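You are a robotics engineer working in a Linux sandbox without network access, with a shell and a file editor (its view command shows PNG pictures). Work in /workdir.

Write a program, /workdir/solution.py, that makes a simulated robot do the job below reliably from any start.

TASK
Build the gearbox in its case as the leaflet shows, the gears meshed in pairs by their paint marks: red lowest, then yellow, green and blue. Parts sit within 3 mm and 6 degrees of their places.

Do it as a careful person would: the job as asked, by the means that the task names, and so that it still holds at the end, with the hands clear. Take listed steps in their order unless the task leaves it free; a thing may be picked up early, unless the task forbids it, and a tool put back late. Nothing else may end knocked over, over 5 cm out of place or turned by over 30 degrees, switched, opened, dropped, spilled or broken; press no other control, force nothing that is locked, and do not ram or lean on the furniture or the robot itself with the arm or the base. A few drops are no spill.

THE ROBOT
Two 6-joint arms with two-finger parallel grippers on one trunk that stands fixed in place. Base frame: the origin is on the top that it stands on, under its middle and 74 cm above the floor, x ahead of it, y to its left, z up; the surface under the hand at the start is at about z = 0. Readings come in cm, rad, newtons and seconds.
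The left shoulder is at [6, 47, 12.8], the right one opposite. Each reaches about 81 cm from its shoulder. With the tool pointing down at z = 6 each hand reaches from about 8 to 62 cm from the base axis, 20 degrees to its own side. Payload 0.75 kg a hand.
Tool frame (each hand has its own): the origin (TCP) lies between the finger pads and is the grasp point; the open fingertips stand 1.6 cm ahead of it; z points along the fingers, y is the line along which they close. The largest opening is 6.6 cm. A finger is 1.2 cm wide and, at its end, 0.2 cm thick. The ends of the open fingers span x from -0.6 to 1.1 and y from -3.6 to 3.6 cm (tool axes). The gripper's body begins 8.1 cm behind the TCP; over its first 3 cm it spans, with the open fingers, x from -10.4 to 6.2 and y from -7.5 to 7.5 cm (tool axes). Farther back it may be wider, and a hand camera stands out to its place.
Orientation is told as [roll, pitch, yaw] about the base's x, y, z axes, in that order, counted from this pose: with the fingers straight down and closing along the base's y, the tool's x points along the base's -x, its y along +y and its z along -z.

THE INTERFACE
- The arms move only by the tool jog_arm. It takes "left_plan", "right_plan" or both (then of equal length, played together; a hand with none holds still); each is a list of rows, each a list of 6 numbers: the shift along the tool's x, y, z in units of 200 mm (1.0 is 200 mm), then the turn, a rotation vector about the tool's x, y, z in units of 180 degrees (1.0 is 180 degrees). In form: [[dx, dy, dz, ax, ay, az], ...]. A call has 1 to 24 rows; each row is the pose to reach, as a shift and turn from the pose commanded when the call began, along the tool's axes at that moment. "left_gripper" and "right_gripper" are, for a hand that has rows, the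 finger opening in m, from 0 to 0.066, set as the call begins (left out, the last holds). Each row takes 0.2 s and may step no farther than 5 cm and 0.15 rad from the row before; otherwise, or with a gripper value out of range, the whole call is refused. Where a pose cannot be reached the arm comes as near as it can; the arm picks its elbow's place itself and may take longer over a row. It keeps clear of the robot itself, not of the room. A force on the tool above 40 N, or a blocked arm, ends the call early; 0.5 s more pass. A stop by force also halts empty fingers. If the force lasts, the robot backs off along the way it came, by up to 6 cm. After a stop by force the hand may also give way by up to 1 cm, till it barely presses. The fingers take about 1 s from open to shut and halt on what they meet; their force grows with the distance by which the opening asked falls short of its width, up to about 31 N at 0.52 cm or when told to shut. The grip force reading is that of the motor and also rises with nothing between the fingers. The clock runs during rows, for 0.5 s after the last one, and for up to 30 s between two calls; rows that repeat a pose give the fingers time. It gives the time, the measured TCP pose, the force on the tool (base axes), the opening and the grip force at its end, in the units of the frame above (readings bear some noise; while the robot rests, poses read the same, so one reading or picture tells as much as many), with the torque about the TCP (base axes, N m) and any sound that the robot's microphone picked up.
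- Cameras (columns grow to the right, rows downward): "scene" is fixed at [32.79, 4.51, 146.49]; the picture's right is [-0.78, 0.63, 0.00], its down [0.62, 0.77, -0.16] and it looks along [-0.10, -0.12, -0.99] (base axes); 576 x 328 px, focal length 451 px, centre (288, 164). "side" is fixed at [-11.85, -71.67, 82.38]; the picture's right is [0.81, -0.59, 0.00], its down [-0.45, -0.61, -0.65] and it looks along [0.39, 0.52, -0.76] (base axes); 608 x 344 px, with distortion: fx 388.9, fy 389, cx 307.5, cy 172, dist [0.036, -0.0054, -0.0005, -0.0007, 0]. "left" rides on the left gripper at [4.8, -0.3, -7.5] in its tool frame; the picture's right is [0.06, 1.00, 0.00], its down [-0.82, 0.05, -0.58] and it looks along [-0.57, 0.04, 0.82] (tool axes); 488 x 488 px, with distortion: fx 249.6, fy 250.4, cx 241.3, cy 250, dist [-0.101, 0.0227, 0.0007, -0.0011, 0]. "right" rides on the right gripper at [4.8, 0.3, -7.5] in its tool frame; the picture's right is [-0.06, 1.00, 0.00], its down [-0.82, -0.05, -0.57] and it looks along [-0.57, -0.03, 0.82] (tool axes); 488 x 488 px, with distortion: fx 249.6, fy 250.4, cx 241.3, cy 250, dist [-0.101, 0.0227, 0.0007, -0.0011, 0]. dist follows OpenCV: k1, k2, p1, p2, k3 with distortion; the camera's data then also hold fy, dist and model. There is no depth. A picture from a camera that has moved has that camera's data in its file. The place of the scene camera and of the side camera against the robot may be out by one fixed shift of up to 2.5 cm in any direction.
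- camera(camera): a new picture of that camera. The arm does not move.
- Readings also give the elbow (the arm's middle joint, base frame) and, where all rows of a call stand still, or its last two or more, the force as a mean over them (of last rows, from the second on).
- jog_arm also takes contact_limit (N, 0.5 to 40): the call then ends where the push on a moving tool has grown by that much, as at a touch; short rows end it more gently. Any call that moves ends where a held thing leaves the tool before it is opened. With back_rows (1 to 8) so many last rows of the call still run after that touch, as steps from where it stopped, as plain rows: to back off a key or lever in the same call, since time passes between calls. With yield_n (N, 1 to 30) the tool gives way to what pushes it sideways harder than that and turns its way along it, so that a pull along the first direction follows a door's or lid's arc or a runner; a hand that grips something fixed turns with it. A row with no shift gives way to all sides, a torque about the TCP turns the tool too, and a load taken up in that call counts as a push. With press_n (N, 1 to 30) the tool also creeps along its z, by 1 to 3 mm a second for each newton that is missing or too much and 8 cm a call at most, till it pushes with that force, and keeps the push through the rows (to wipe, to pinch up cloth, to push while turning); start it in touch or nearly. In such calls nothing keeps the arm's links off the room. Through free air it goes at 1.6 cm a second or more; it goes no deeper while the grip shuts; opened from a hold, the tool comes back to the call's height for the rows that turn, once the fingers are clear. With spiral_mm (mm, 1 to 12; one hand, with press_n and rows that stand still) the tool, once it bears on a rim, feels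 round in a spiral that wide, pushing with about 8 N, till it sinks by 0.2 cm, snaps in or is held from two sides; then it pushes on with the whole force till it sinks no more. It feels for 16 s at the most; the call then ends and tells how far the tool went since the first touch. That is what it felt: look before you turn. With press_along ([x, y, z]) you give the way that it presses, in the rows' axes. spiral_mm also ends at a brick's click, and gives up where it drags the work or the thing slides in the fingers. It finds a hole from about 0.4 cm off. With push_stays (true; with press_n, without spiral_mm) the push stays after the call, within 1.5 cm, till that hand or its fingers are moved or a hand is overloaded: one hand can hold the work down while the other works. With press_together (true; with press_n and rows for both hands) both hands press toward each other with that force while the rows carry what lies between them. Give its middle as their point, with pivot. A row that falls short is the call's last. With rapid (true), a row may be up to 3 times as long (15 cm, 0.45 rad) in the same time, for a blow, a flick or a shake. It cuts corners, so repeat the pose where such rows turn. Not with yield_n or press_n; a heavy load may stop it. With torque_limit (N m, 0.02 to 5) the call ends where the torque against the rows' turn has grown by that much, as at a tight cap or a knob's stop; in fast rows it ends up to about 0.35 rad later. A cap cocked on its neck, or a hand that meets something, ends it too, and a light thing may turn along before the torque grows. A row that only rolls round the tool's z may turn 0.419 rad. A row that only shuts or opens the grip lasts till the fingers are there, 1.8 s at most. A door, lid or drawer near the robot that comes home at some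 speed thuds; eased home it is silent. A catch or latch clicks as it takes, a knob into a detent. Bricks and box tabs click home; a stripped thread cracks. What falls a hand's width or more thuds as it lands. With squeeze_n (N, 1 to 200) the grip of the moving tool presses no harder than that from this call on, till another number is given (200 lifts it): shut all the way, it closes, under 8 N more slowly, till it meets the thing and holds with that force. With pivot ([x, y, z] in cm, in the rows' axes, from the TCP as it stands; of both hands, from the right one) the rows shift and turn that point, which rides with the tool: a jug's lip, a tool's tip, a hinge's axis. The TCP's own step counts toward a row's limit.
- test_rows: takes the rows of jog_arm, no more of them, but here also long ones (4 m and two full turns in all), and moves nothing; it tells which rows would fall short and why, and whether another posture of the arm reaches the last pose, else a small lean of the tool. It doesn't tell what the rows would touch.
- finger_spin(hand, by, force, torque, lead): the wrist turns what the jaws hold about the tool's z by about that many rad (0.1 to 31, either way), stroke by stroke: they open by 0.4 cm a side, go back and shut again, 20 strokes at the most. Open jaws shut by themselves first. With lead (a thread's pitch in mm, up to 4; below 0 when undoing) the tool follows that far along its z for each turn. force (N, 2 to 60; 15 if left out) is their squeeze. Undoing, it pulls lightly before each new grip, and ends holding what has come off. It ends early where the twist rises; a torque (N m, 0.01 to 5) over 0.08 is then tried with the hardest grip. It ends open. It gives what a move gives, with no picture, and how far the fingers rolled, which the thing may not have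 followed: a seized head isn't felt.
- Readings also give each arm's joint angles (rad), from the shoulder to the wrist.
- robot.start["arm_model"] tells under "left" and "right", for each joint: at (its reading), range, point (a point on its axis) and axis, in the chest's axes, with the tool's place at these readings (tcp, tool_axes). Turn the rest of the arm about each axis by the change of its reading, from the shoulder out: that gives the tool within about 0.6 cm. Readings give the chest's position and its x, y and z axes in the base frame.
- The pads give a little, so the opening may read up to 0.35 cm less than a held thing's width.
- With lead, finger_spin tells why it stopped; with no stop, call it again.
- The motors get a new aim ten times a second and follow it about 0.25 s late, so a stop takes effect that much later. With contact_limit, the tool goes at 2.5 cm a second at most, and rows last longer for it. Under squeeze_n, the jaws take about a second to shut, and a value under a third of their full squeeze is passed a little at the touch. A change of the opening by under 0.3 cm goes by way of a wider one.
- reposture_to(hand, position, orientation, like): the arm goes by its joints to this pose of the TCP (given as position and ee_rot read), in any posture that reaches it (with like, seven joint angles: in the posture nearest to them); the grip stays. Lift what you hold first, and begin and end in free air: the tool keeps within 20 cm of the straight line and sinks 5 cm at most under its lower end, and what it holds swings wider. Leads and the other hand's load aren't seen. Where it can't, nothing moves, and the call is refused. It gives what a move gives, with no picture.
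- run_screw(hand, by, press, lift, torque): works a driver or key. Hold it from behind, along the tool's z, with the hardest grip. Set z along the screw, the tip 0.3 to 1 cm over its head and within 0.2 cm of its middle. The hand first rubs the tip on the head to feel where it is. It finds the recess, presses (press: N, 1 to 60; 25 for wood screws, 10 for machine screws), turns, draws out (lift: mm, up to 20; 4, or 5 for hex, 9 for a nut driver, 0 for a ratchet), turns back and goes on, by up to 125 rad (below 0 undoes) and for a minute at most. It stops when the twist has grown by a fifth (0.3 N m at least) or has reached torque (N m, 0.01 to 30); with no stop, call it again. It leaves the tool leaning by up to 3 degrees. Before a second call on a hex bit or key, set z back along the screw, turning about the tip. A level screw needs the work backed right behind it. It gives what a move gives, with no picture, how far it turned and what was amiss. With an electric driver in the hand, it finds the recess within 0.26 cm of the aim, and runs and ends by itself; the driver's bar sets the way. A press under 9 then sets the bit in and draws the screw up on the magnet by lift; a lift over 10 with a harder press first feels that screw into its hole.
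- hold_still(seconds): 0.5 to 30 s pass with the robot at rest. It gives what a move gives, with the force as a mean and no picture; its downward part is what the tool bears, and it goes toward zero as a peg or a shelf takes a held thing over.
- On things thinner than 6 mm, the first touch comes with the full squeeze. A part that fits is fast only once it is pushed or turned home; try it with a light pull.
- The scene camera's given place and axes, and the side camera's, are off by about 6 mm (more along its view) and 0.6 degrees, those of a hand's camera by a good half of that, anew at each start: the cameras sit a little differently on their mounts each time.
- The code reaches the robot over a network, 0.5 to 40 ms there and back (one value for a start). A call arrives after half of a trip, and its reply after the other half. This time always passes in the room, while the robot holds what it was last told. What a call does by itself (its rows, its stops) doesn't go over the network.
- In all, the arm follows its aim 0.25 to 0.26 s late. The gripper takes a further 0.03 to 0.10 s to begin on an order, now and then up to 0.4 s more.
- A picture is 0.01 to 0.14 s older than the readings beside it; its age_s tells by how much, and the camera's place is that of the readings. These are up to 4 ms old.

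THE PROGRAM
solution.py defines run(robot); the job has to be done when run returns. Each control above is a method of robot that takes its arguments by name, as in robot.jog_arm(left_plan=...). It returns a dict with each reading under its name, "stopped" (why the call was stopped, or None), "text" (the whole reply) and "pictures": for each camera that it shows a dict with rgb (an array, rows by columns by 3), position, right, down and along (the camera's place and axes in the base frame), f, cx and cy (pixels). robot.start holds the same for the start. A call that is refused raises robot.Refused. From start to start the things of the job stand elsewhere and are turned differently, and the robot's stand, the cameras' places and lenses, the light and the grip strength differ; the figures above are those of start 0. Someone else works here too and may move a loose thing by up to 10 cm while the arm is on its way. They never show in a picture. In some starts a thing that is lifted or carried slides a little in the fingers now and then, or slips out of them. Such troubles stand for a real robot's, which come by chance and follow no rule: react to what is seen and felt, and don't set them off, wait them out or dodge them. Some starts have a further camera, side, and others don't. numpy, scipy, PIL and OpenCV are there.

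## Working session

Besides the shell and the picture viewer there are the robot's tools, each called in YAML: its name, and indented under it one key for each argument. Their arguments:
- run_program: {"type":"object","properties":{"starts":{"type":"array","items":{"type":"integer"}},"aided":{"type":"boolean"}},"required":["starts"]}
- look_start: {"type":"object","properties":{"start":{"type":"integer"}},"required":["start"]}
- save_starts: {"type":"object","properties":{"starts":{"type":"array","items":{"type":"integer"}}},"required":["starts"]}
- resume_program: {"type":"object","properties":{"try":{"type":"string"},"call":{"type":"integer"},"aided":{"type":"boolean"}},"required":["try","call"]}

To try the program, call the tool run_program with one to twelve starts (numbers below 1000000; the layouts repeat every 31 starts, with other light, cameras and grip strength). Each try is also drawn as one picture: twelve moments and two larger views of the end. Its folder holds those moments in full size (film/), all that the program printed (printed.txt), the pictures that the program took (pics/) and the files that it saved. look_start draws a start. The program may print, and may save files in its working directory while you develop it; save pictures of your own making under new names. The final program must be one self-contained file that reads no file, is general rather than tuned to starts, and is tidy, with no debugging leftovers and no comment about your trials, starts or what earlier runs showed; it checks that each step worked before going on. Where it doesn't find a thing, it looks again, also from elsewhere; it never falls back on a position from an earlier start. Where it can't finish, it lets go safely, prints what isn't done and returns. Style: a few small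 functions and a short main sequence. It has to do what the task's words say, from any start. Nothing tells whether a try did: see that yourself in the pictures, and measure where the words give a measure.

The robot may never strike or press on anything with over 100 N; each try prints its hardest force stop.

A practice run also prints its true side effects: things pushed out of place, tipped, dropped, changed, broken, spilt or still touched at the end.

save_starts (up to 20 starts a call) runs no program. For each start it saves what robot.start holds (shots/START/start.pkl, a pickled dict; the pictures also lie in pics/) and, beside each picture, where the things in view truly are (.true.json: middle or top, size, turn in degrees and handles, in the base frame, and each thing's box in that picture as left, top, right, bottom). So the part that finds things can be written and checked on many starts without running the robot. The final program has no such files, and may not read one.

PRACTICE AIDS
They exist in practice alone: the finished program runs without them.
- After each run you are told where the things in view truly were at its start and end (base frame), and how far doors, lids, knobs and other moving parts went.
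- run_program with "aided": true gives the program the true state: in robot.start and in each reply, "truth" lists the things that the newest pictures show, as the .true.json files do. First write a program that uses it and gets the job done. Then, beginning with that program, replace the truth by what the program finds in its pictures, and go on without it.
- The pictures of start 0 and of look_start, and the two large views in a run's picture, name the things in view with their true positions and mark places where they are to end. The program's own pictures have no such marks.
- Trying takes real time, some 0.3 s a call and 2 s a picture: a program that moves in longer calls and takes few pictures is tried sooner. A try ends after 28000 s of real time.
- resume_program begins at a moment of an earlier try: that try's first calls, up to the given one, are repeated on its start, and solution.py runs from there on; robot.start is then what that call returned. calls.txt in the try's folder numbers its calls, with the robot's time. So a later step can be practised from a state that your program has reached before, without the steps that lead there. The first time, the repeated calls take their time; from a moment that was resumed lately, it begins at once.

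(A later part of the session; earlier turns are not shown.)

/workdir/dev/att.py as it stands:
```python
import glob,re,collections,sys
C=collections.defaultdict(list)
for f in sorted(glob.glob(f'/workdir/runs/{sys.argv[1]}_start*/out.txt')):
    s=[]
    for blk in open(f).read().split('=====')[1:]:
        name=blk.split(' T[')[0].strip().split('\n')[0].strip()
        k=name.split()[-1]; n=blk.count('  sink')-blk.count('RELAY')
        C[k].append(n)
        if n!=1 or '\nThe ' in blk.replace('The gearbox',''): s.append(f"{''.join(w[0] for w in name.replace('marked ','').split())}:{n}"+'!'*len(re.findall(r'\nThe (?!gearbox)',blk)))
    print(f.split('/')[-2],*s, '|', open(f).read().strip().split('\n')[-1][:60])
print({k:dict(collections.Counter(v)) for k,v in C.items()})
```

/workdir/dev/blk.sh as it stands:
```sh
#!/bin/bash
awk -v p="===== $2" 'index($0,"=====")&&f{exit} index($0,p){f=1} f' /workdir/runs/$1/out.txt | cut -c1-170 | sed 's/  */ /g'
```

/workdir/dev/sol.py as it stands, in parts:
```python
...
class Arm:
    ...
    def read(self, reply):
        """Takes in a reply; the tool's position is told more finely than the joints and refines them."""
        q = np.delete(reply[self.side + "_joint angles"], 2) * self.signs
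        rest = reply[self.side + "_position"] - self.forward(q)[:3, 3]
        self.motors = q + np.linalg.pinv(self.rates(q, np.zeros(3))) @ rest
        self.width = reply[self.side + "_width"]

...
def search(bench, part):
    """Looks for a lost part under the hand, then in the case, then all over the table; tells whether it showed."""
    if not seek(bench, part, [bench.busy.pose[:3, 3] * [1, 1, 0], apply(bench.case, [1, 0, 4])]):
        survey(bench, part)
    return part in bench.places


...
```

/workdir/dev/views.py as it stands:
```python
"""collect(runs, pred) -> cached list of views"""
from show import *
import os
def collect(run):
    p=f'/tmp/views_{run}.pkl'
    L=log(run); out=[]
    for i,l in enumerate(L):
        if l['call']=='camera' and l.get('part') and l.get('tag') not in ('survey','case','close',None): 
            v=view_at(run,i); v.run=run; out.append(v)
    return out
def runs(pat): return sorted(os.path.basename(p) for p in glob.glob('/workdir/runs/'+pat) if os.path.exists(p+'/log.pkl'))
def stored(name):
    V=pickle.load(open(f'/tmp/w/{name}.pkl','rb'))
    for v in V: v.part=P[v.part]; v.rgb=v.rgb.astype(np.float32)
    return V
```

```bash
cd /workdir/dev; cat > x37.py <<'E'
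import glob,re,collections,numpy as np,sol
C=collections.defaultdict(list); P={p.name:p for p in sol.PARTS}
for f in sorted(sum((glob.glob(f'/workdir/runs/{r}_start*/out.txt') for r in('022','027','030','033')),[])):
    for blk in open(f).read().split('=====')[1:]:
        name=blk.split(' T[')[0].strip().split('\n')[0].strip()
        ls=blk.split('\n')
        for k,l in enumerate(ls):
            m=re.search(r'closed ([\d.]+)',l)
            if m and not ls[k-1].startswith('The'): C[name].append((round(float(m[1])+0.08-2*P[name].radius,2),f.split('/')[-2]))
for k,v in C.items():
    v.sort(); a=np.array([x for x,_ in v]); print(k,len(v),np.percentile(a,[10,50,90]).round(2),[(x,r[1:3]+'/'+r[-2:]) for x,r in v if abs(x-np.median(a))>0.13])
E
python3 x37.py
```

```text
small ball bearing 50 [-0.06 -0.05 -0.02] []
large ball bearing 57 [-0.06 -0.04 -0.02] [(-3.92, '30/59'), (-3.92, '30/59'), (-3.92, '30/59'), (-2.63, '33/60')]
output shaft 45 [-0.01  0.    0.02] []
input shaft 45 [-0.02 -0.01  0.01] [(-0.32, '33/58')]
red marked input gear 44 [-0.02  0.    0.04] []
red marked output gear 42 [0.05 0.06 0.08] []
yellow marked output gear 44 [0.03 0.05 0.06] []
yellow marked input gear 45 [0.01 0.03 0.04] []
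green marked input gear 44 [0.01 0.04 0.07] [(-0.17, '30/56')]
green marked output gear 44 [0.   0.03 0.06] []
blue marked output gear 41 [0.01 0.02 0.04] []
blue marked input gear 43 [0.03 0.05 0.06] []
small shaft washer 46 [-0.14 -0.09 -0.07] [(-2.67, '22/35'), (-2.67, '22/35'), (-2.67, '22/40')]
large shaft washer 46 [-0.12 -0.08 -0.06] [(-2.86, '33/60')]
selector drum 44 [-0.02  0.    0.01] []
bearing plate 43 [-0.21  0.26  0.3 ] [(-0.24, '27/44'), (-0.24, '27/44'), (-0.23, '27/49'), (-0.23, '27/52'), (-0.21, '30/65'), (-0.21, '30/65'), (-0.2, '22/40'), (-0.2, '27/42'), (-0.19, '22/35'), (-0.19, '33/70'), (-0.18, '30/60'), (-0.18, '30/60'), (-0.17, '22/61'), (-0.17, '30/47'), (0.05, '33/90'), (0.06, '33/59'), (0.08, '33/66'), (0.09, '30/47'), (0.09, '33/62'), (0.1, '33/76')]
```

```bash
cd /workdir/dev; for r in 59 62 66 90; do echo "## $r"; ./blk.sh 033_start$r "large shaft washer" | head -42; done
```

```text
## 59
[618 1004s] ===== large shaft washer T[22.5, -47.7, 1.5] tilt 0 z[1.4, 1.6]
[618 1004s] plan right lean 0.1 roll -0.7 cost 2.0 home
 see hover 0.96 [ 0. 0.03 -0.06] 
[627 1023s] settle 3 [-0. 0.02 0.04] T[22.5, -47.7, 1.5] tilt 0 z[1.4, 1.6]
 see hover 0.95 [-0.05 0.02 0.08] 
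[631 1028s] settle 2 [ 0.09 0.03 -0.04] T[22.5, -47.7, 1.5] tilt 0 z[1.4, 1.6]
 see hover 0.95 [-0.01 -0.02 0.02] 
[635 1033s] closed 2.78 T[22.5, -47.6, 1.5] tilt 0 z[1.4, 1.6]
 see hover 0.93 [-0.02 0.02 0.12] 
 see hover 0.93 [-0.05 0.01 0.21] [ 0. 0.04 -0. ]
 see hover 0.93 [-0.05 0. 0.22] [ 0.01 0.05 -0. ]
 see hover 0.92 [ 0.03 0.01 -0. ] 
 see fit 0.67 [-0.03 -0.02 0.06] 
 see fit 0.67 [-0.02 -0.02 0.02] [ 0. -0.02 0. ]
 see fit 0.75 [-0.31 0.04 0.39] [-0.02 -0.91 -0.01]
 see fit 0.66 [-0.02 -0.01 -0. ] 
The large shaft washer: the right hand does not reach.
[640 1041s] closed 2.78 T[31.6, -17.3, 17.3] tilt 0 z[17.2, 17.4]
[645 1050s] settle 2 [-0.13 -0.08 0.06] T[14.6, -19.0, 0.7] tilt 18 z[0.1, 1.2]
[649 1057s] sink [2.15 2.15 2.14] T[14.6, -18.9, 0.7] tilt 18 z[0.1, 1.2]
[651 1060s] plan right lean 0.1 roll -0.7 cost 1.3 home
 see hover 0.82 [-0.32 -0. 0.07] 
[657 1068s] settle 2 [ 0.05 -0.04 -0.03] T[14.6, -19.0, 0.1] tilt 0 z[0.0, 0.2]
 see hover 0.91 [-0. 0.04 0.02] 
[660 1071s] settle 1 [-0.03 -0.02 -0.01] T[14.6, -19.0, 0.1] tilt 0 z[0.0, 0.2]
 see hover 0.91 [-0.01 0.01 0.05] 
[665 1078s] closed 2.75 T[14.4, -18.9, 0.2] tilt 1 z[0.0, 0.3]
 see hover 0.85 [ 0.11 -0.02 0.14] 
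 see hover 0.85 [ 0.12 -0.03 0.11] [ 0.03 -0.01 0. ]
 see hover 0.85 [ 0.12 -0.03 0.1 ] [ 0.01 -0.03 0. ]
 see hover 0.84 [ 0.17 -0.01 -0. ] 
 see fit 0.66 [-0.11 0.01 0.32] 
 see fit 0.66 [-0.11 0.01 0.32] [-0.02 0.01 0. ]
 see fit 0.66 [-0.05 0.03 0.17] [-0.03 -0.06 -0. ]
 see fit 0.64 [ 0.02 -0.01 0. ] 
[671 1088s] settle 1 [-0.12 -0.01 0.05] T[31.9, -17.1, 14.7] tilt 2 z[14.5, 14.8]
[687 1120s] sink [2.66 2.4 2.19 2.09 2.05 1.96 1.77 1.4 1.22 0.44 0.28 0.28 0.29 0.26 0.17] T[32.2, -17.1, 12.1] tilt 0 z[12.0, 12.2]
 see fit 0.64 [ 0.1 -0.2 0. ] 
[690 1122s] DONE lsw T[32.2, -17.1, 12.1] tilt 0 z[12.0, 12.2]
## 62
[585 983s] ===== large shaft washer T[42.3, -52.6, 1.5] tilt 0 z[1.4, 1.6]
[585 983s] plan right lean 0.1 roll -0.6 cost 1.9 home
 see hover 0.95 [-0.05 0.05 -0.21] 
[592 997s] settle 2 [ 0.1 -0.12 -0.1 ] T[42.3, -52.6, 1.5] tilt 0 z[1.4, 1.6]
 see hover 0.95 [-0.04 -0. 0.09] 
[597 1005s] closed 2.79 T[42.3, -52.6, 1.5] tilt 0 z[1.4, 1.6]
 see hover 0.94 [-0.04 0.01 0.11] 
 see hover 0.94 [-0.06 0.01 0.17] [-0.01 0.03 0. ]
 see hover 0.94 [-0.05 0.01 0.12] [-0.01 0. 0. ]
 see hover 0.93 [-0.01 0.01 0. ] 
 see fit 0.68 [-0.1 0.02 0.16] 
 see fit 0.68 [-0.07 0.02 0.11] [ 0.01 -0.03 0. ]
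 see fit 0.76 [-0.18 -0.01 0.04] [ 0. -0.85 0. ]
 see fit 0.68 [-0.03 0.03 0. ] 
The large shaft washer: the right hand does not reach.
[603 1014s] closed 2.76 T[31.9, -12.2, 17.4] tilt 0 z[17.2, 17.5]
[607 1021s] settle 1 [-0.12 -0.02 -0.04] T[16.9, -20.3, 1.0] tilt 17 z[0.4, 1.6]
[612 1031s] sink [1.96 1.87 1.87 1.86] T[16.9, -20.0, 0.8] tilt 16 z[0.2, 1.4]
[614 1033s] plan right lean 0.1 roll -0.6 cost 1.3 home
 see hover 0.92 [ 0.28 -0.08 -0.04] 
[619 1039s] settle 1 [-0.03 -0.02 0.13] T[16.9, -20.1, 0.1] tilt 0 z[0.0, 0.2]
 see hover 0.91 [-0.01 0.01 0.04] 
[622 1042s] settle 1 [ 0.01 -0.03 -0.03] T[16.9, -20.1, 0.1] tilt 0 z[0.0, 0.2]
 see hover 0.91 [-0.04 0.01 0.02] 
[627 1050s] closed 2.74 T[17.0, -19.6, 0.1] tilt 1 z[0.0, 0.3]
 see hover 0.9 [ 0.52 -0.02 0.07] 
 see hover 0.9 [ 0.57 -0.01 -0.06] [ 0.02 -0.05 0. ]
 see hover 0.9 [ 0.62 -0.01 -0.23] [ 0.01 -0.15 0. ]
 see hover 0.89 [ 0.55 -0.01 -0.01] 
 see fit 0.65 [-0.04 0.02 0.12] 
 see fit 0.65 [-0.04 0.02 0.04] [ 0.01 -0.08 0. ]
 see fit 0.68 [-0.16 -0.02 0.06] [ 0.02 -0.85 0.01]
 see fit 0.64 [ 0.01 0.02 -0. ] 
[633 1059s] settle 1 [-0.08 0.01 -0.19] T[32.0, -12.2, 14.8] tilt 0 z[14.7, 14.9]
[644 1081s] sink [ 2.33 2.36 2.04 1.84 1.56 1.16 0.98 0.31 -0.01 -0.01] T[32.0, -12.2, 12.1] tilt 0 z[12.0, 12.2]
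 see fit 0.63 [0.02 0.02 0. ] 
[647 1084s] DONE lsw T[32.0, -12.2, 12.1] tilt 0 z[12.0, 12.2]
## 66
[700 1182s] ===== large shaft washer T[23.8, -47.1, 1.5] tilt 0 z[1.4, 1.6]
[700 1182s] plan right lean 0.1 roll -0.5 cost 1.9 home
 see hover 0.94 [-0.16 -0.07 -0.1 ] 
[707 1196s] settle 2 [ 0.12 -0.02 0.06] T[23.8, -47.1, 1.5] tilt 0 z[1.4, 1.6]
 see hover 0.95 [-0.01 0.01 0.07] 
[710 1198s] settle 1 [0.07 0. 0.12] T[23.8, -47.1, 1.5] tilt 0 z[1.4, 1.6]
 see hover 0.95 [ 0.03 -0.01 -0.02] 
[714 1204s] closed 2.79 T[23.8, -47.1, 1.5] tilt 0 z[1.4, 1.6]
 see hover 0.91 [-0.1 0. 0.09] 
 see hover 0.91 [-0.09 0. 0.07] [-0.01 -0. -0. ]
 see hover 0.91 [-0.08 0. 0.05] [-0.02 -0.01 -0. ]
 see hover 0.91 [-0.05 -0. 0. ] 
 see fit 0.65 [-0.08 0.05 0.25] 
 see fit 0.65 [-0.07 0.04 0.21] [ 0.01 -0.02 0. ]
 see fit 0.69 [-0.19 0.02 0.24] [-0.01 -0.83 -0. ]
 see fit 0.63 [ 0. 0.02 -0. ] 
The large shaft washer: the right hand does not reach.
[719 1212s] closed 2.79 T[31.8, -6.9, 17.0] tilt 1 z[16.9, 17.1]
[724 1222s] settle 2 [ 0.06 -0.03 -0.19] T[17.1, -19.9, 0.7] tilt 17 z[0.2, 1.3]
[728 1229s] sink [1.89 1.89 1.88] T[16.9, -19.7, 0.7] tilt 16 z[0.1, 1.2]
[730 1232s] plan right lean 0.1 roll -0.5 cost 1.3 home
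 see hover 0.91 [ 0.06 0.06 -0.01] 
[735 1238s] settle 1 [-0.09 -0.13 0.08] T[17.0, -19.8, 0.1] tilt 0 z[0.0, 0.2]
 see hover 0.88 [ 0.02 0.01 -0.04] 
[740 1245s] settle 3 [ 0.09 0.03 -0.06] T[17.0, -19.8, 0.1] tilt 0 z[0.0, 0.2]
 see hover 0.88 [-0.05 0. 0.03] 
[745 1252s] closed 2.77 T[17.0, -19.5, 0.1] tilt 1 z[0.0, 0.2]
 see hover 0.85 [0.27 0. 0.06] 
 see hover 0.85 [ 0.3 -0.01 -0.07] [ 0.01 -0.09 0. ]
 see hover 0.85 [ 0.31 -0. -0.1 ] [-0. -0.1 0. ]
 see hover 0.85 [ 0.29 0. -0. ] 
 see fit 0.76 [-0.03 0. 0.09] 
 see fit 0.77 [ 0.03 -0.01 -0.09] [-0. -0.08 -0. ]
 see fit 0.77 [ 0.07 0.01 -0.23] [ 0.02 -0.17 0. ]
 see fit 0.76 [-0. -0.01 -0. ] 
[753 1266s] settle 3 [ 0.05 -0.03 -0.06] T[32.0, -7.1, 15.0] tilt 0 z[14.8, 15.1]
[763 1286s] sink [ 2.32 2.26 1.83 1.78 1.52 1.34 1.11 0. -0.07] T[32.1, -7.1, 12.1] tilt 0 z[12.0, 12.2]
 see fit 0.63 [ 0.1 -0.09 0. ] 
[766 1288s] DONE lsw T[32.1, -7.1, 12.1] tilt 0 z[12.0, 12.2]
## 90
[611 992s] ===== large shaft washer T[22.5, -47.7, 1.5] tilt 0 z[1.4, 1.6]
[611 992s] plan right lean 0.1 roll -0.7 cost 2.0 home
 see hover 0.96 [-0.02 0.06 0. ] 
[619 1009s] settle 2 [ 0.15 -0.07 0.1 ] T[22.5, -47.7, 1.5] tilt 0 z[1.4, 1.6]
 see hover 0.95 [-0.04 0.02 0.08] 
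[622 1012s] settle 1 [0.08 0.1 0.02] T[22.5, -47.7, 1.5] tilt 0 z[1.4, 1.6]
 see hover 0.95 [-0.01 0.01 -0. ] 
[626 1018s] closed 2.77 T[22.4, -47.5, 1.5] tilt 0 z[1.4, 1.6]
 see hover 0.93 [-0.08 0.06 0.1 ] 
 see hover 0.94 [-0.12 0.05 0.19] [-0.01 0.03 0. ]
 see hover 0.93 [-0.07 0.06 0.08] [-0.01 0. 0. ]
 see hover 0.93 [-0.04 0.05 0. ] 
 see fit 0.69 [-0.04 -0.04 0.08] 
 see fit 0.69 [ 0.02 -0.04 -0.07] [ 0. -0.06 0. ]
 see fit 0.77 [-0.25 0.03 0.24] [-0.01 -0.92 -0. ]
 see fit 0.69 [-0.01 -0.03 0. ] 
The large shaft washer: the right hand does not reach.
[631 1025s] closed 2.77 T[32.0, -17.2, 17.2] tilt 0 z[17.0, 17.3]
[635 1032s] settle 1 [ 0.02 -0.18 -0.09] T[13.1, -21.8, 0.7] tilt 18 z[0.1, 1.2]
[640 1042s] sink [1.85 1.75 1.74 1.73] T[13.1, -21.5, 0.4] tilt 12 z[0.0, 0.8]
[642 1044s] plan right lean 0.1 roll -0.7 cost 1.3 home
 see hover 0.96 [ 0.11 -0.25 0.15] 
[647 1051s] settle 1 [ 0.06 -0.09 -0.09] T[13.1, -21.5, 0.1] tilt 0 z[0.0, 0.2]
 see hover 0.94 [ 0.04 0.04 -0.01] 
[650 1054s] settle 1 [-0.07 -0. -0.06] T[13.1, -21.5, 0.1] tilt 0 z[0.0, 0.2]
 see hover 0.93 [-0.02 -0.01 0. ] 
[654 1060s] closed 2.74 T[13.0, -21.5, 0.1] tilt 0 z[0.0, 0.2]
 see hover 0.9 [-0.01 0.04 0.1 ] 
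 see hover 0.9 [-0.02 0.04 0.13] [-0.01 0.02 0. ]
 see hover 0.9 [-0.03 0.04 0.14] [ 0. 0.02 -0. ]
 see hover 0.9 [ 0.03 0.04 -0. ] 
 see fit 0.66 [-0.05 0. 0.12] 
 see fit 0.66 [ 0.02 0.01 -0.06] [ 0.01 -0.06 0. ]
 see fit 0.7 [-0.21 -0.03 0.14] [ 0.01 -0.88 0.02]
 see fit 0.66 [ 0.01 0.01 -0. ] 
[660 1068s] settle 1 [-0.04 -0.08 -0.09] T[32.0, -17.3, 14.9] tilt 0 z[14.8, 15.0]
[672 1092s] sink [ 2.56 2.35 2.19 1.99 1.66 1.49 1.29 1.16 0.24 -0.06 -0.06] T[32.1, -17.1, 12.1] tilt 0 z[12.0, 12.2]
 see fit 0.66 [ 0.08 -0.05 0. ] 
[675 1095s] DONE lsw T[32.1, -17.2, 12.1] tilt 0 z[12.0, 12.2]
```

```bash
cd /workdir/dev; python3 x34.py 027 030 033; python3 att.py 033
```

```text
27 34 200 l lean -0.5 bel [0.09 0.25 0.4 ] [-0.03 -0.16] true [0.1 0.2 0.4] 9 
27 36 190 l lean -0.2 bel [0.01 0.2  0.34] [-0.01 -0.14] true [0.  0.2 0.4] 7 
27 36 210 l lean -0.1 bel [0.03 0.01 0.2 ] [0.01 0.04] true [0.  0.  0.3] 4 GO -> 0
27 42 130 s lean -0.3 bel [ 0.07 -0.33  0.47] [-0.01  0.14] true [ 0.  -0.2  0.4] 9 
27 42 181 l lean 0.1 bel [-0.01 -0.11  0.31] [0. 0.] true [0.  0.  0.1] 4 GO -> 0
27 44 164 l lean -0.1 bel [-0.   -0.01  0.28] [-0.01 -0.1 ] true [0.  0.  0.2] 6 
27 46 162 l lean -0.3 bel [0.07 0.08 0.39] [-0.02 -0.16] true [0.  0.  0.3] 10 
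27 51 117 s lean -0.5 bel [0.19 0.29 2.61] [ 0.01 -0.01] true [0.2 0.3 2.6] 1 
27 51 166 l lean -0.3 bel [0.1  0.22 0.44] [-0.02 -0.16] true [0.  0.2 0.4] 9 
27 52 164 l lean 0.2 bel [ 0.06 -0.02  0.17] [-0.01 -0.01] true [0.  0.  0.1] 3 GO -> 0
27 53 132 s lean -0.2 bel [-0.03  0.02  0.03] [-0.   -0.07] true [0.  0.  0.1] 4 GO -> 0
27 53 169 l lean -0.2 bel [0.12 0.36 0.45] [-0.04 -0.23] true [0.1 0.3 0.4] 13 
27 53 191 l lean 0.0 bel [0.01 0.06 0.49] [-0.02  0.08] true [0.  0.1 0.4] 5 
27 53 210 l lean 0.1 bel [0.06 0.17 0.48] [-0.01 -0.02] true [0.1 0.2 0.5] 2 
27 53 233 l lean 0.1 bel [0.19 0.15 0.5 ] [-0.02 -0.03] true [0.2 0.1 0.5] 4 
27 53 251 l lean 0.1 bel [0.16 0.43 0.56] [-0.02 -0.02] true [0.2 0.5 0.7] 7 
27 53 272 l lean 0.1 bel [-0.11  0.14  0.45] [-0.02 -0.03] true [-0.1  0.2  0.5] 6 
27 53 292 l lean 0.1 bel [0.23 0.23 0.44] [-0.01 -0.01] true [0.2 0.3 0.5] 5 GO -> 13
27 53 324 l lean -0.2 bel [-0.01  0.14  0.35] [ 0.01 -0.17] true [0.  0.1 0.3] 10 
27 53 346 l lean 0.0 bel [-0.01 -0.01  0.22] [-0.01 -0.01] true [0.  0.  0.2] 3 GO -> 0
27 54 163 l lean -0.2 bel [0.09 0.29 0.5 ] [-0.05 -0.19] true [0.1 0.3 0.4] 12 
27 54 184 l lean -0.0 bel [-0.03 -0.13  0.45] [-0.02  0.13] true [ 0.  -0.1  0.4] 8 
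27 54 203 l lean 0.1 bel [0.15 0.06 0.51] [-0.02 -0.02] true [0.2 0.  0.5] 3 
27 54 225 l lean 0.2 bel [ 0.24 -0.    0.61] [-0.03 -0.03] true [ 0.2 -0.1  0.4] 5 
27 54 244 l lean 0.2 bel [0.18 0.15 0.43] [-0.03 -0.03] true [0.2 0.2 0.5] 6 
27 54 262 l lean 0.2 bel [0.2  0.25 0.43] [-0.02 -0.03] true [0.2 0.2 0.5] 6 
27 54 281 l lean 0.2 bel [0.28 0.43 0.48] [-0.02 -0.03] true [0.3 0.4 0.5] 6 
27 54 327 l lean -0.2 bel [-0.02  0.07  0.29] [-0.02 -0.15] true [0.  0.  0.2] 9 
27 54 346 l lean -0.1 bel [-0.02  0.01  0.17] [-0.   -0.12] true [0.  0.  0.2] 6 
27 54 365 l lean 0.1 bel [ 0.03 -0.07  0.36] [-0.04  0.11] true [0.  0.  0.3] 7 
27 55 186 l lean -0.2 bel [0.03 0.07 0.27] [-0.02 -0.14] true [0.  0.  0.2] 8 
27 55 203 l lean -0.1 bel [ 0.04 -0.01  0.14] [0.   0.07] true [0.  0.  0.1] 4 GO -> 0
30 47 167 l lean -0.2 bel [0.01 0.04 0.2 ] [-0.01 -0.14] true [0.  0.  0.2] 7 GO -> 0
30 51 118 s lean -0.5 bel [0.13 0.07 2.84] [ 0.01 -0.01] true [0.2 0.  2.8] 0 
30 51 137 s lean -0.5 bel [-0.03 -0.02  0.13] [-0.03  0.09] true [0.  0.  0.1] 5 GO -> 0
30 51 177 l lean -0.3 bel [0.01 0.   0.3 ] [-0.02 -0.07] true [0.  0.  0.3] 4 GO -> 0
30 53 171 l lean -0.2 bel [ 0.01 -0.04  0.16] [-0.02 -0.09] true [0.  0.  0.1] 5 GO -> 0
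30 54 166 l lean -0.2 bel [-0.    0.02  0.09] [-0.02 -0.07] true [0.  0.  0.1] 4 GO -> 0
30 56 196 l lean -0.2 bel [-0.01  0.05  0.16] [-0.02 -0.09] true [0.  0.  0.1] 5 GO -> 0
30 59 137 s lean -0.5 bel [0.01 0.07 0.38] [-0.06 -0.24] true [-12.   40.2   0.3] 14 
30 60 216 l lean -0.1 bel [0.05 0.16 0.45] [-0.07 -0.2 ] true [0.1 0.1 0.3] 12 
33 51 141 s lean -0.5 bel [ 0.02 -0.03  0.41] [-0.01 -0.2 ] true [ 0.  -0.1  0.4] 12 
33 51 166 s lean -0.8 bel [ 0.06 -0.56  0.52] [-0.02  0.14] true [ 0.1 -0.4  0.5] 8 
33 51 190 s lean -0.7 bel [ 0.02 -0.45  0.55] [-0.02  0.12] true [ 0.  -0.4  0.5] 7 
33 51 208 s lean -0.6 bel [-0.09 -0.5   0.5 ] [0.01 0.06] true [ 0.  -0.4  0.5] 3 
33 51 226 s lean -0.6 bel [-0.01 -0.11  0.53] [-0.01 -0.  ] true [ 0.  -0.1  0.5] 0 
33 51 251 s lean -0.6 bel [-0.1  -0.61  0.58] [-0.   0.1] true [-0.1 -0.5  0.5] 6 
33 51 270 s lean -0.6 bel [ 0.15 -0.39  0.6 ] [-0.01  0.03] true [ 0.2 -0.4  0.5] 2 
33 51 288 s lean -0.6 bel [-0.2  -0.02  0.55] [-0.01  0.02] true [-0.2  0.1  0.5] 1 
33 51 307 s lean -0.6 bel [ 0.4  -0.81  0.56] [-0.01  0.03] true [ 0.4 -0.7  0.5] 2 
33 51 325 s lean -0.6 bel [0.23 0.1  0.59] [-0.01 -0.01] true [0.3 0.1 0.5] 0 
33 51 408 l lean -0.3 bel [ 0.03 -0.04  0.31] [-0.04 -0.14] true [0.  0.  0.2] 9 GO -> 0
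33 59 136 s lean -0.4 bel [-0.05  0.19  0.15] [-0.04 -0.18] true [ 0.  -0.   0.2] 9 
33 60 169 l lean -0.1 bel [-0.06 -0.11  0.39] [-0.06 -0.14] true [0.  0.  0.3] 9 
33 60 192 l lean 0.0 bel [-0.02 -0.26  0.49] [-0.   -0.01] true [0.  0.  0.2] 6 
33 60 319 l lean -0.1 bel [-0.1  -0.43  0.62] [ 0. -0.] true [0.  0.  0.2] 7 
33 62 132 s lean -0.1 bel [0.05 0.09 0.26] [-0.03  0.06] true [0.  0.  0.3] 4 GO -> 0
33 66 149 l lean -0.2 bel [-0.48 -0.01  3.42] [ 0.01 -0.  ] true [-0.5  0.1  3.4] 0 
33 66 165 l lean -0.2 bel [ 0.03 -0.2   0.28] [-0.01 -0.01] true [0.  0.  0.1] 3 GO -> 0
33 70 166 l lean -0.2 bel [ 0.08 -0.22  0.31] [-0.01 -0.01] true [0.  0.  0.1] 3 GO -> 0
33 76 167 l lean -0.1 bel [-0.08 -0.05  0.16] [-0.04 -0.03] true [0. 0. 0.] 3 GO -> 0
33 88 131 s lean -0.2 bel [-0.04 -0.03  0.04] [-0.   -0.05] true [0. 0. 0.] 3 GO -> 0
33 90 136 s lean -0.4 bel [-0.    0.06  0.4 ] [-0.07 -0.22] true [0.1 0.1 0.3] 14 
33 90 198 l lean -0.1 bel [-0.03  0.07  0.3 ] [-0.06 -0.17] true [0.  0.  0.3] 9 
033_start51 sbb:12! gog:1! ssw:2 bp:2! | The gearbox is built.
033_start58 is:2!! | Stopped, as the input shaft could not be fitted. Not built i
033_start59 sbb:2 ssw:3 lsw:2! | The gearbox is built.
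033_start60 lbb:6!!! lsw:1! | The gearbox is built.
033_start62 lsw:2! | The gearbox is built.
033_start66 ssw:6! lsw:2! | The gearbox is built.
033_start70 bp:2! | The gearbox is built.
033_start76 | The gearbox is built.
033_start80 yig:1! gog:1! | The gearbox is built.
033_start86 lbb:1! | The gearbox is built.
033_start88 is:2 | The gearbox is built.
033_start90 sbb:2 lbb:2 lsw:2! | The gearbox is built.
{'bearing': {12: 1, 1: 19, 2: 3, 6: 1}, 'shaft': {1: 22, 2: 2}, 'gear': {1: 88}, 'washer': {2: 5, 1: 15, 3: 1, 6: 1}, 'drum': {1: 11}, 'plate': {2: 2, 1: 9}}
```

```bash
cd /workdir/dev; ./blk.sh 033_start51 "large ball" | grep -v "see hover" | head -110
```

```text
[374 606s] ===== large ball bearing T[50.5, -22.5, 0.6] tilt 0 z[0.0, 1.1]
[374 606s] plan right lean -0.3 roll -0.8 cost 1.4 home
[380 618s] settle 1 [-0.08 -0.1 -0. ] T[50.5, -22.5, 0.6] tilt 0 z[0.0, 1.1]
[383 621s] settle 1 [ 0.06 -0.09 -0.06] T[50.5, -22.5, 0.6] tilt 0 z[0.0, 1.1]
[385 622s] closed 3.88 T[50.8, -22.6, 0.6] tilt 1 z[0.0, 1.2]
 see fit 0.93 [ 0. -0. -0.] 
 see fit 0.93 [ 0.05 -0. -0.05] [-0. -0.01 0. ]
 see fit 0.93 [ 0.04 -0. -0.04] [ 0. -0.01 0. ]
[392 634s] settle 2 [ 0. 0.02 -0.14] T[42.0, -2.1, 6.2] tilt 0 z[5.6, 6.7]
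[402 655s] sink [1.24 1.16 0.9 0.71 0.65 0.57 0.36 0.31 0.17] T[42.0, -2.2, 4.9] tilt 6 z[4.1, 5.7]
 see fit 0.88 [-0.34 0. 0.35] 
 see fit 0.93 [-0.03 0.01 0.02] [-0.01 -0.1 0. ]
 see fit 0.93 [-0.02 0. 0.01] [ 0. -0.11 0. ]
 see fit 0.93 [-0.02 -0. 0.02] 
 see fit 0.93 [-0.01 -0.01 0.01] [ 0. -0. 0.]
 see fit 0.93 [ 0.01 -0. -0.01] [ 0. -0.01 0. ]
 see fit 0.97 [-0.03 -0.01 -0.02] 
 see fit 0.97 [-0.04 -0.01 -0.01] [-0. 0. -0.]
 see fit 0.97 [-0.01 -0.02 -0.04] [ 0. -0. 0.]
[411 665s] DONE lbb T[42.0, -2.2, 4.7] tilt 0 z[4.1, 5.2]
```

```bash
cd /workdir/dev; ./blk.sh 033_start51 "small ball" | grep -v "see " | head -50;  ./blk.sh 033_start60 "large ball" | grep -v "see hover" | head -90
```

```text
[99 132s] ===== small ball bearing T[69.9, 27.9, 0.6] tilt 0 z[0.0, 1.1]
[99 132s] plan left lean -0.5 roll 1.0 cost 2.5 home
[106 176s] settle 2 [-0.06 -0. -0.38] T[69.9, 27.9, 0.6] tilt 0 z[0.0, 1.1]
[111 184s] settle 3 [ 0.07 0.07 -0.03] T[69.9, 27.9, 0.6] tilt 0 z[0.0, 1.1]
[113 185s] closed 3.4 T[70.0, 28.0, 0.6] tilt 0 z[0.0, 1.1]
[122 201s] settle 3 [0.02 0.07 0.02] T[42.1, 2.3, 6.4] tilt 0 z[5.8, 6.9]
[135 228s] sink [1.5 1.31 1.04 0.89 0.58 0.42 0.36 0.35 0.35 0.35 0.37 0.36] T[42.0, 2.1, 5.1] tilt 11 z[4.2, 5.9]
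[148 244s] settle 2 [-0.02 -0.03 -0.12] T[42.0, 2.0, 6.2] tilt 1 z[5.6, 6.8]
[160 269s] sink [1.43 1.26 1.09 0.84 0.58 0.47 0.47 0.48 0.42 0.48 0.5 ] T[42.0, 1.5, 5.2] tilt 7 z[4.4, 6.0]
[172 282s] settle 1 [-0.03 0.01 0.08] T[42.0, 2.2, 6.4] tilt 1 z[5.8, 7.0]
[184 307s] sink [1.53 1.31 1.1 0.83 0.61 0.47 0.51 0.51 0.54 0.52 0.52] T[42.1, 1.6, 5.2] tilt 5 z[4.5, 6.0]
[196 320s] settle 1 [ 0.02 0.01 -0.05] T[42.2, 2.1, 6.3] tilt 0 z[5.7, 6.8]
[207 343s] sink [1.42 1.24 1.02 0.79 0.65 0.63 0.62 0.61 0.57 0.56] T[42.0, 1.8, 5.2] tilt 3 z[4.6, 5.9]
[214 349s] settle 1 [-0.05 0.04 -0.14] T[42.0, 2.4, 6.2] tilt 0 z[5.6, 6.8]
[225 371s] sink [1.45 1.27 1.05 0.88 0.59 0.56 0.54 0.55 0.52 0.51] T[42.0, 2.1, 5.2] tilt 0 z[4.6, 5.8]
[232 377s] settle 1 [ 0.02 -0.07 0.14] T[41.9, 1.9, 6.5] tilt 0 z[5.9, 7.0]
[245 404s] sink [1.63 1.35 1.12 0.86 0.59 0.54 0.57 0.55 0.55 0.54 0.56 0.56] T[41.9, 1.5, 5.2] tilt 5 z[4.5, 5.9]
[258 419s] settle 2 [ 0.11 0.03 -0.07] T[42.5, 2.3, 6.3] tilt 0 z[5.7, 6.8]
[269 442s] sink [1.41 1.24 0.88 0.82 0.61 0.61 0.59 0.57 0.55 0.56] T[42.2, 1.8, 5.2] tilt 2 z[4.6, 5.9]
[276 447s] settle 1 [ 0.01 0.01 -0.12] T[41.8, 2.4, 6.2] tilt 0 z[5.6, 6.7]
[287 470s] sink [1.37 1.25 1.13 0.83 0.68 0.61 0.61 0.6 0.55 0.6 ] T[41.8, 2.3, 5.2] tilt 1 z[4.7, 5.8]
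[294 476s] settle 1 [-0.04 0.01 0.1 ] T[42.1, 1.9, 6.4] tilt 0 z[5.9, 7.0]
[306 500s] sink [1.52 1.35 1.07 0.84 0.66 0.55 0.54 0.54 0.53 0.53 0.51] T[42.4, 1.5, 5.2] tilt 2 z[4.6, 5.9]
[313 506s] settle 1 [ 0.02 0.04 -0.12] T[42.3, 2.6, 6.2] tilt 0 z[5.7, 6.8]
[324 529s] sink [1.36 1.26 0.97 0.85 0.65 0.57 0.55 0.54 0.52 0.54] T[42.3, 2.3, 5.2] tilt 0 z[4.7, 5.8]
The small ball bearing: it does not go home.
[328 531s] closed 3.38 T[42.0, 2.5, 5.5] tilt 1 z[4.9, 6.1]
[332 540s] settle 1 [ 0.05 -0.04 0.17] T[21.4, -3.4, 1.8] tilt 9 z[1.0, 2.7]
[342 560s] sink [1.9 1.87 1.6 1.35 1.24 1.24 1.06 1. 1.01] T[21.4, -3.4, 0.6] tilt 1 z[0.0, 1.2]
[344 563s] plan left lean -0.2 roll 0.8 cost 1.3 home
[349 570s] settle 1 [-0.11 0.04 0.01] T[21.5, -3.4, 0.6] tilt 0 z[0.0, 1.1]
[352 573s] settle 1 [ 0.02 -0.03 -0.01] T[21.5, -3.4, 0.6] tilt 0 z[0.0, 1.1]
[354 574s] closed 3.38 T[21.5, -3.4, 0.6] tilt 0 z[0.0, 1.1]
[360 583s] settle 1 [-0. -0.07 -0.22] T[42.1, 2.1, 6.1] tilt 0 z[5.5, 6.7]
[370 603s] sink [1.27 0.93 0.86 0.49 0.44 0.2 0.1 0.09 0.09] T[42.0, 2.2, 4.8] tilt 1 z[4.2, 5.3]
[374 606s] DONE sbb T[42.0, 2.2, 4.7] tilt 0 z[4.1, 5.2]
[133 212s] ===== large ball bearing T[49.1, -38.3, 0.6] tilt 0 z[0.0, 1.1]
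[133 212s] plan right lean -0.1 roll -0.8 cost 1.2 home
[139 224s] settle 1 [-0.03 -0.23 -0.1 ] T[49.1, -38.3, 0.6] tilt 0 z[0.0, 1.1]
[142 227s] settle 1 [ 0.09 -0.08 -0.07] T[49.1, -38.3, 0.6] tilt 0 z[0.0, 1.1]
[144 228s] closed 3.88 T[49.1, -38.3, 0.6] tilt 0 z[0.0, 1.1]
 see fit 0.95 [0. 0. 0.] 
 see fit 0.95 [0. 0.01 0.01] [-0.01 0. -0. ]
 see fit 0.95 [-0. 0.01 0.01] [-0.01 0. -0. ]
[150 239s] settle 1 [-0.09 -0.01 -0.06] T[37.0, -12.0, 6.1] tilt 1 z[5.5, 6.7]
[163 265s] sink [ 1.25 1.06 0.83 0.69 0.55 0.52 0.47 0.46 0.41 0.27 -0.15 -0.15] T[37.0, -12.2, 4.9] tilt 7 z[4.1, 5.7]
 see fit 0.92 [-0.45 0.03 0.79] 
 see fit 0.94 [-0.26 0.01 0.45] [-0.03 -0.11 -0. ]
 see fit 0.94 [-0.27 -0.01 0.47] [ 0. -0.11 0. ]
 see fit 0.94 [-0.02 -0. 0.03] 
 see fit 0.94 [-0.04 0. 0.06] [ 0. 0.02 -0. ]
 see fit 0.94 [-0.02 -0. 0.03] [-0. 0. -0.]
 see fit 0.95 [-0.02 0.01 0.02] 
 see fit 0.95 [-0.04 0.01 0.06] [-0.01 0.02 -0. ]
 see fit 0.95 [-0.02 0.01 0.02] [-0.01 0. -0. ]
 see fit 0.94 [ 0.01 0. -0. ] 
 see fit 0.94 [ 0.01 0. -0. ] [-0. 0. 0.]
 see fit 0.94 [ 0.01 0. -0. ] [-0.01 0. 0. ]
[177 283s] settle 3 [0.04 0.01 0.08] T[37.1, -12.2, 6.3] tilt 0 z[5.7, 6.9]
[191 311s] sink [1.53 1.44 1.21 1.01 0.94 0.55 0.61 0.48 0.33 0.33 0.31 0.31 0.32] T[37.0, -12.2, 4.9] tilt 6 z[4.1, 5.8]
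 see fit 0.93 [-0.16 0. 0.21] 
 see fit 0.94 [-0.1 -0. 0.05] [-0. -0.08 -0. ]
 see fit 0.94 [-0.09 -0.01 0.02] [ 0. -0.09 -0. ]
 see fit 0.93 [-0.01 -0. 0.02] 
 see fit 0.95 [ 0.03 -0. -0.11] [ 0.01 -0.08 -0. ]
 see fit 0.95 [ 0.06 -0.01 -0.2 ] [ 0.01 -0.11 -0. ]
The large ball bearing: it cannot be put there as it is held.
[195 313s] closed 3.88 T[36.8, -12.4, 5.8] tilt 6 z[4.9, 6.6]
[199 323s] settle 1 [-0.02 0.17 0.25] T[19.8, -14.1, 1.6] tilt 6 z[0.8, 2.4]
[208 340s] sink [2.23 1.94 1.72 1.64 1.52 1.35 1.31 1.3 ] T[19.8, -14.0, 0.6] tilt 0 z[0.0, 1.1]
[210 343s] plan right lean -0.1 roll -0.8 cost 1.2 home
[215 349s] settle 1 [ 0.04 -0.01 0.16] T[19.8, -13.9, 0.6] tilt 0 z[0.0, 1.1]
[219 354s] settle 2 [-0.05 -0.07 -0.02] T[19.8, -13.9, 0.6] tilt 0 z[0.0, 1.1]
[221 355s] closed 3.88 T[19.8, -13.9, 0.6] tilt 0 z[0.0, 1.1]
 see fit 0.94 [-0.01 -0.01 0.01] 
 see fit 0.94 [ 0. -0. -0.01] [-0.01 -0.01 0. ]
 see fit 0.94 [-0.02 -0.01 0.02] [-0. 0. -0.]
[228 366s] settle 2 [-0.03 -0.07 -0.33] T[37.1, -12.1, 5.9] tilt 0 z[5.4, 6.5]
The large ball bearing: the right arm was stopped (stopped in row 1 (right hand): the held thing left the tool; the commanded pose is now the measured one).
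[258 410s] find lbb at [ 37.39 -11.21 0. ] 7 0.92 [ 37.37 -11.34 4.64] [ 0.01 -0.22 0.98] T[37.0, -12.0, 5.0] tilt 12 z[4.0, 6.1]
[258 410s] plan right lean -0.1 roll -0.8 cost 1.8 home
[265 437s] settle 3 [ 0.08 -0.08 0.08] T[37.0, -12.0, 5.0] tilt 12 z[4.0, 6.1]
[268 440s] settle 1 [0.05 0.02 0.12] T[37.0, -12.0, 5.0] tilt 12 z[4.0, 6.1]
[270 441s] closed 1.29 T[36.9, -12.3, 5.3] tilt 21 z[3.8, 6.8]
The large ball bearing: it is not in the fingers as it should be.
[272 444s] closed 1.26 T[36.6, -12.5, 8.1] tilt 19 z[6.8, 9.5]
[276 452s] settle 1 [ 0.12 -0.07 -0.14] T[15.2, -15.5, 1.8] tilt 12 z[0.7, 2.9]
[286 472s] sink [1.86 1.57 1.42 1.27 1. 0.88 0.73 0.6 0.55] T[15.0, -15.3, 0.6] tilt 0 z[0.0, 1.1]
[288 475s] plan right lean -0.1 roll -0.8 cost 1.2 home
[293 481s] settle 1 [ 0.11 -0.03 0.09] T[15.1, -15.3, 0.6] tilt 0 z[0.0, 1.1]
[296 484s] settle 1 [ 0.02 -0.04 -0.11] T[15.1, -15.3, 0.6] tilt 0 z[0.0, 1.1]
[298 485s] closed 3.88 T[15.0, -15.2, 0.6] tilt 0 z[0.0, 1.1]
 see fit 0.94 [-0. 0. -0.] 
 see fit 0.94 [-0. 0. 0.] [ 0. 0. -0.]
 see fit 0.94 [ 0.01 0. -0.01] [ 0.01 0. -0. ]
[305 497s] settle 2 [-0.04 0.05 -0.13] T[37.1, -12.0, 6.1] tilt 0 z[5.6, 6.7]
[318 523s] sink [ 1.48 1.24 1.06 0.7 0.63 0.46 0.41 0.4 0.38 0.27 -0.02 -0.03] T[37.0, -12.2, 4.9] tilt 7 z[4.1, 5.7]
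 see fit 0.92 [-0.48 0.01 0.69] 
 see fit 0.94 [-0.28 -0. 0.32] [-0.02 -0.14 -0. ]
 see fit 0.94 [-0.34 0.01 0.44] [-0.03 -0.1 -0. ]
 see fit 0.92 [-0.01 -0.01 0. ] 
 see fit 0.94 [ 0.11 0. -0.23] [-0.02 -0.1 -0. ]
 see fit 0.94 [ 0.11 0. -0.22] [-0.01 -0.1 -0. ]
 see fit 0.94 [ 0.02 -0.01 -0.04] 
 see fit 0.95 [ 0.02 -0. -0.03] [-0.01 -0.01 -0. ]
 see fit 0.95 [ 0.02 0. -0.04] [-0.03 -0.01 -0. ]
[327 534s] settle 3 [ 0.07 -0.03 -0.08] T[37.1, -12.2, 6.1] tilt 1 z[5.5, 6.7]
[337 553s] sink [1.47 1.31 1.24 0.72 0.83 0.69 0.66 0.3 0.17] T[37.0, -12.2, 4.7] tilt 2 z[4.1, 5.4]
 see fit 0.94 [ 0. -0. 0.03] 
 see fit 0.94 [ 0.01 0. -0. ] [-0. -0.03 -0. ]
 see fit 0.94 [0.01 0. 0.01] [-0. -0.02 -0. ]
 see fit 0.95 [-0.13 0.05 0.1 ] 
 see fit 0.95 [-0.13 0.05 0.1 ] [-0.01 0. 0. ]
 see fit 0.95 [-0.13 0.05 0.1 ] [-0.01 -0. -0. ]
[341 556s] DONE lbb T[37.0, -12.2, 4.7] tilt 0 z[4.1, 5.2]
```

```bash
cd /workdir/dev; for r in $(ls ../runs | grep -E '^0(27|30|33)'); do echo -n "$r: "; ./blk.sh $r "bearing plate" | grep -E "plan|^The b" | sed 's/\[[0-9 s]*\]//' | tr '\n' ';'; echo; done;  ./blk.sh 033_start70 "bearing plate" | head -30; ./blk.sh 033_start51 "bearing plate" | head -40
```

```text
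027_start34:  plan right lean -0.4 roll -1.0 cost 0.5 RELAY;The bearing plate: it is no longer where it was.; plan right lean -0.4 roll -1.4 cost 0.5 RELAY;The bearing plate: it is no longer where it was.; plan right lean -0.4 roll -1.1 cost 0.5 RELAY;The bearing plate: it is no longer where it was.;
027_start36:  plan right lean -0.3 roll -0.2 cost 2.6 home;
027_start42:  plan right lean 0.3 roll -2.2 cost 2.7 home;
027_start44:  plan right lean -0.3 roll 0.8 cost 2.4 home;The bearing plate: the right arm was stopped (stopped in row 9 (right hand): the held thing left the tool; the commanded pose is now the measured one).; plan right lean -0.3 roll 0.8 cost 2.4 home;
027_start46:  plan right lean -0.4 roll 0.2 cost 3.2 home;
027_start48:  plan right lean -0.3 roll -0.0 cost 2.6 home;
027_start49:  plan right lean -0.2 roll 0.6 cost 1.8 home;
027_start51:  plan right lean -0.4 roll -0.4 cost 2.6 home;
027_start52:  plan right lean -0.2 roll 0.9 cost 1.8 home;
027_start53:  plan right lean -0.3 roll -0.3 cost 2.9 home;
027_start54:  plan right lean -0.3 roll -0.3 cost 2.7 home;
027_start55: 
030_start47:  plan right lean -0.1 roll -1.5 cost 0.2 RELAY; plan left lean -0.3 roll 0.2 cost 2.3 home;
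030_start51:  plan right lean -0.4 roll -0.4 cost 2.6 home;
030_start53:  plan right lean -0.3 roll -0.3 cost 2.9 home;
030_start54:  plan right lean -0.3 roll -0.3 cost 2.7 home;
030_start55:  plan right lean -0.4 roll -0.4 cost 2.5 home;
030_start56: 
030_start58: 
030_start59: 
030_start60:  plan right lean -0.2 roll 0.9 cost 1.6 home;The bearing plate: it cannot be put there as it is held.; plan right lean -0.1 roll 0.8 cost 1.6 home;The bearing plate: it cannot be put there as it is held.;The bearing plate: it cannot be put there as it is held.;
030_start65:  plan right lean -0.4 roll -0.8 cost 0.4 RELAY; plan left lean -0.2 roll -0.7 cost 1.7 home;
030_start67:  plan right lean -0.3 roll -0.2 cost 2.6 home;The bearing plate: it is no longer where it was.; plan right lean -0.3 roll 0.2 cost 3.2 home;
030_start86:  plan right lean -0.4 roll -0.4 cost 2.4 home;
033_start51:  plan right lean -0.4 roll -0.4 cost 2.5 home;The bearing plate: it is not in the fingers as it should be.; plan right lean -0.4 roll -0.4 cost 2.6 home;
033_start58: 
033_start59:  plan right lean -0.1 roll -1.2 cost 2.4 home;
033_start60:  plan right lean -0.2 roll -0.4 cost 2.3 home;
033_start62:  plan right lean -0.0 roll -1.1 cost 2.3 home;
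033_start66:  plan right lean -0.0 roll 2.1 cost 2.7 home;
033_start70:  plan right lean -0.6 roll 1.0 cost 7.5 home;The bearing plate: it cannot be put there as it is held.; plan right lean -0.2 roll -0.1 cost 3.3 home;
033_start76:  plan right lean -0.1 roll -1.2 cost 2.5 home;
033_start80:  plan right lean -0.2 roll -0.3 cost 2.3 home;
033_start86:  plan right lean -0.4 roll -0.4 cost 2.5 home;
033_start88:  plan right lean 0.4 roll 2.8 cost 3.2 home;
033_start90:  plan right lean -0.2 roll 2.1 cost 2.3 home;
[618 1012s] ===== bearing plate T[58.7, -26.3, 0.5] tilt 0 z[0.0, 0.9]
[618 1012s] plan right lean -0.6 roll 1.0 cost 7.5 home
 see hover 0.7 [-0.04 -0.09 -0.12] [ 0. 0. -0.]
[624 1025s] settle 1 [ 0.04 -0.13 -0.08] T[58.7, -26.3, 0.5] tilt 0 z[0.0, 0.9]
 see hover 0.57 [-0.09 0.06 0.08] [0. 0. 0.02]
[630 1034s] settle 4 [ 0.03 0.09 -0.06] T[58.7, -26.3, 0.5] tilt 0 z[0.0, 0.9]
 see hover 0.69 [-0.04 -0.06 0.01] [ 0. 0. -0.02]
[632 1036s] closed 2.79 T[58.7, -26.3, 0.5] tilt 0 z[0.0, 0.9]
 see hover 0.59 [ 0.12 -0. 0.02] [-0. -0. 0.01]
 see hover 0.62 [ 0.06 -0.03 0.24] [-0.01 -0.09 -0. ]
 see hover 0.63 [ 0.08 -0.01 0.04] [0.01 0.03 0.02]
The bearing plate: it cannot be put there as it is held.
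[635 1039s] closed 2.79 T[58.2, -26.6, 2.8] tilt 2 z[2.2, 3.4]
[640 1053s] settle 2 [-0.03 -0.11 -0.04] T[24.3, -7.7, 1.5] tilt 11 z[0.1, 2.8]
[644 1060s] sink [1.79 1.59 1.57] T[24.4, -7.5, 0.5] tilt 0 z[0.0, 0.9]
[646 1063s] plan right lean -0.2 roll -0.1 cost 3.3 home
 see hover 0.91 [0.01 0.1 0.06] [ 0. 0. -0.02]
[652 1072s] settle 2 [-0.08 -0.04 -0.1 ] T[24.4, -7.6, 0.5] tilt 0 z[0.0, 0.9]
 see hover 0.88 [-0.06 0. 0.04] [ 0. 0. -0.]
[655 1075s] settle 1 [0.01 0.05 0.13] T[24.4, -7.6, 0.5] tilt 0 z[0.0, 0.9]
 see hover 0.87 [ 0.03 -0.02 -0.04] [0. 0. 0.]
[657 1076s] closed 3.24 T[24.3, -7.6, 0.5] tilt 0 z[0.0, 0.9]
 see hover 0.87 [ 0.06 -0.07 0.01] [-0. -0. 0.01]
 see hover 0.87 [ 0.09 -0.07 -0.01] [ 0. -0. 0.01]
 see hover 0.87 [ 0.08 -0.07 -0. ] [-0. -0.01 0.01]
 see fit 0.89 [ 0.04 0.01 -0.06] [-0. 0. 0.]
 see fit 0.89 [-0. 0.01 -0.02] [0.01 0.01 0. ]
 see fit 0.89 [-0.02 0.01 -0.01] [ 0. 0.01 -0. ]
[664 1091s] settle 1 [-0.01 -0.08 -0.09] T[44.6, -0.1, 16.4] tilt 1 z[15.9, 16.9]
[672 1107s] sink [3.23 2.7 2.16 1.15 0.47 0.04 0.1 ] T[44.7, 0.0, 12.6] tilt 0 z[12.2, 13.1]
[923 1533s] ===== bearing plate T[57.1, -40.7, 0.5] tilt 0 z[0.0, 0.9]
[923 1533s] plan right lean -0.4 roll -0.4 cost 2.5 home
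 see hover 0.92 [-0.09 0.06 0.13] [ 0. 0. -0.]
[929 1545s] settle 1 [ 0.06 -0.14 0.17] T[57.1, -40.7, 0.5] tilt 0 z[0.0, 0.9]
 see hover 0.9 [-0.05 -0.02 0.06] [0. 0. 0.]
[932 1548s] settle 1 [-0.02 -0.05 -0.05] T[57.1, -40.7, 0.5] tilt 0 z[0.0, 0.9]
 see hover 0.88 [ 0.01 -0. -0.04] [ 0. 0. -0.]
[934 1549s] closed 3.27 T[57.0, -40.7, 0.5] tilt 0 z[0.0, 0.9]
The bearing plate: it is not in the fingers as it should be.
[959 1584s] find bp at [ 53.38 -43.15 0. ] 7 0.75 [ 59.09 -40.05 0.01] [0. 0. 1.] T[56.4, -40.6, 0.5] tilt 0 z[0.0, 0.9]
[959 1584s] plan right lean -0.4 roll -0.4 cost 2.6 home
 see hover 0.92 [-0.06 -0.01 0.16] [0. 0. 0.]
[965 1625s] settle 2 [-0.01 -0.12 0.24] T[56.4, -40.6, 0.5] tilt 0 z[0.0, 0.9]
 see hover 0.9 [-0.02 0. -0.02] [ 0. 0. -0.01]
[969 1631s] settle 2 [0.05 0.11 0.05] T[56.4, -40.6, 0.5] tilt 0 z[0.0, 0.9]
 see hover 0.88 [ 0.03 -0. 0.02] [0. 0. 0.]
[971 1632s] closed 3.27 T[56.6, -40.7, 0.5] tilt 0 z[0.0, 1.0]
 see hover 0.85 [-0.08 -0.17 0.05] [ 0. -0. 0.]
 see hover 0.86 [ 0.12 -0.16 -0.06] [-0. -0.02 0. ]
 see hover 0.86 [ 0.09 -0.14 -0.04] [ 0. -0.02 0.01]
 see fit 0.84 [ 0.01 0. -0.02] [0. 0. 0.]
 see fit 0.84 [ 0.13 0.01 -0.06] [-0.02 -0.02 0.01]
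 see fit 0.84 [ 0.02 0.01 -0.02] [-0. -0.01 0. ]
[980 1651s] settle 3 [-0.02 -0.02 -0.02] T[44.7, 0.1, 16.6] tilt 3 z[15.9, 17.3]
[992 1675s] sink [3.48 3.09 2.63 2.22 1.85 0.88 0.55 0.52 0.46 0.42 0.36] T[44.7, 0.1, 13.2] tilt 7 z[12.1, 14.3]
 see fit 0.61 [-0.92 -0.02 0.71] [ 0. -0. -0.01]
 see fit 0.68 [-0.16 0.04 0.32] [ 0.03 -0.08 0.02]
 see fit 0.68 [-0.25 0.04 0.45] [-0.02 -0.09 0.02]
 see fit 0.85 [ 0.04 0.04 -0.02] [-0. -0. 0.01]
 see fit 0.86 [ 0.29 0.06 -0.11] [-0.03 -0.03 0.01]
 see fit 0.86 [ 0.25 0.05 -0.09] [-0.03 -0.03 0.01]
 see fit 0.86 [ 0.02 -0. -0.02] [-0. 0. 0.]
 see fit 0.87 [ 0.22 0.01 -0.1 ] [-0.02 -0.03 0. ]
 see fit 0.87 [ 0.21 0.02 -0.11] [-0.01 -0.03 0.01]
[999 1686s] settle 1 [-0.09 0. 0.26] T[44.7, 0.1, 16.8] tilt 2 z[16.1, 17.4]
[1011 1710s] sink [3.27 2.84 2.44 1.53 0.79 0.61 0.61 0.48 0.42 0.23 0.21] T[44.8, 0.1, 12.8] tilt 1 z[12.2, 13.3]
 see fit 0.64 [ 0.1 0.05 -0.08] [-0. 0. 0.02]
 see fit 0.66 [-0.21 0.04 0.1 ] [-0.01 0.04 0.01]
 see fit 0.65 [ 0. 0.06 -0.03] [-0.01 0.02 0.02]
 see fit 0.69 [ 0.21 -0.05 0. ] 
```

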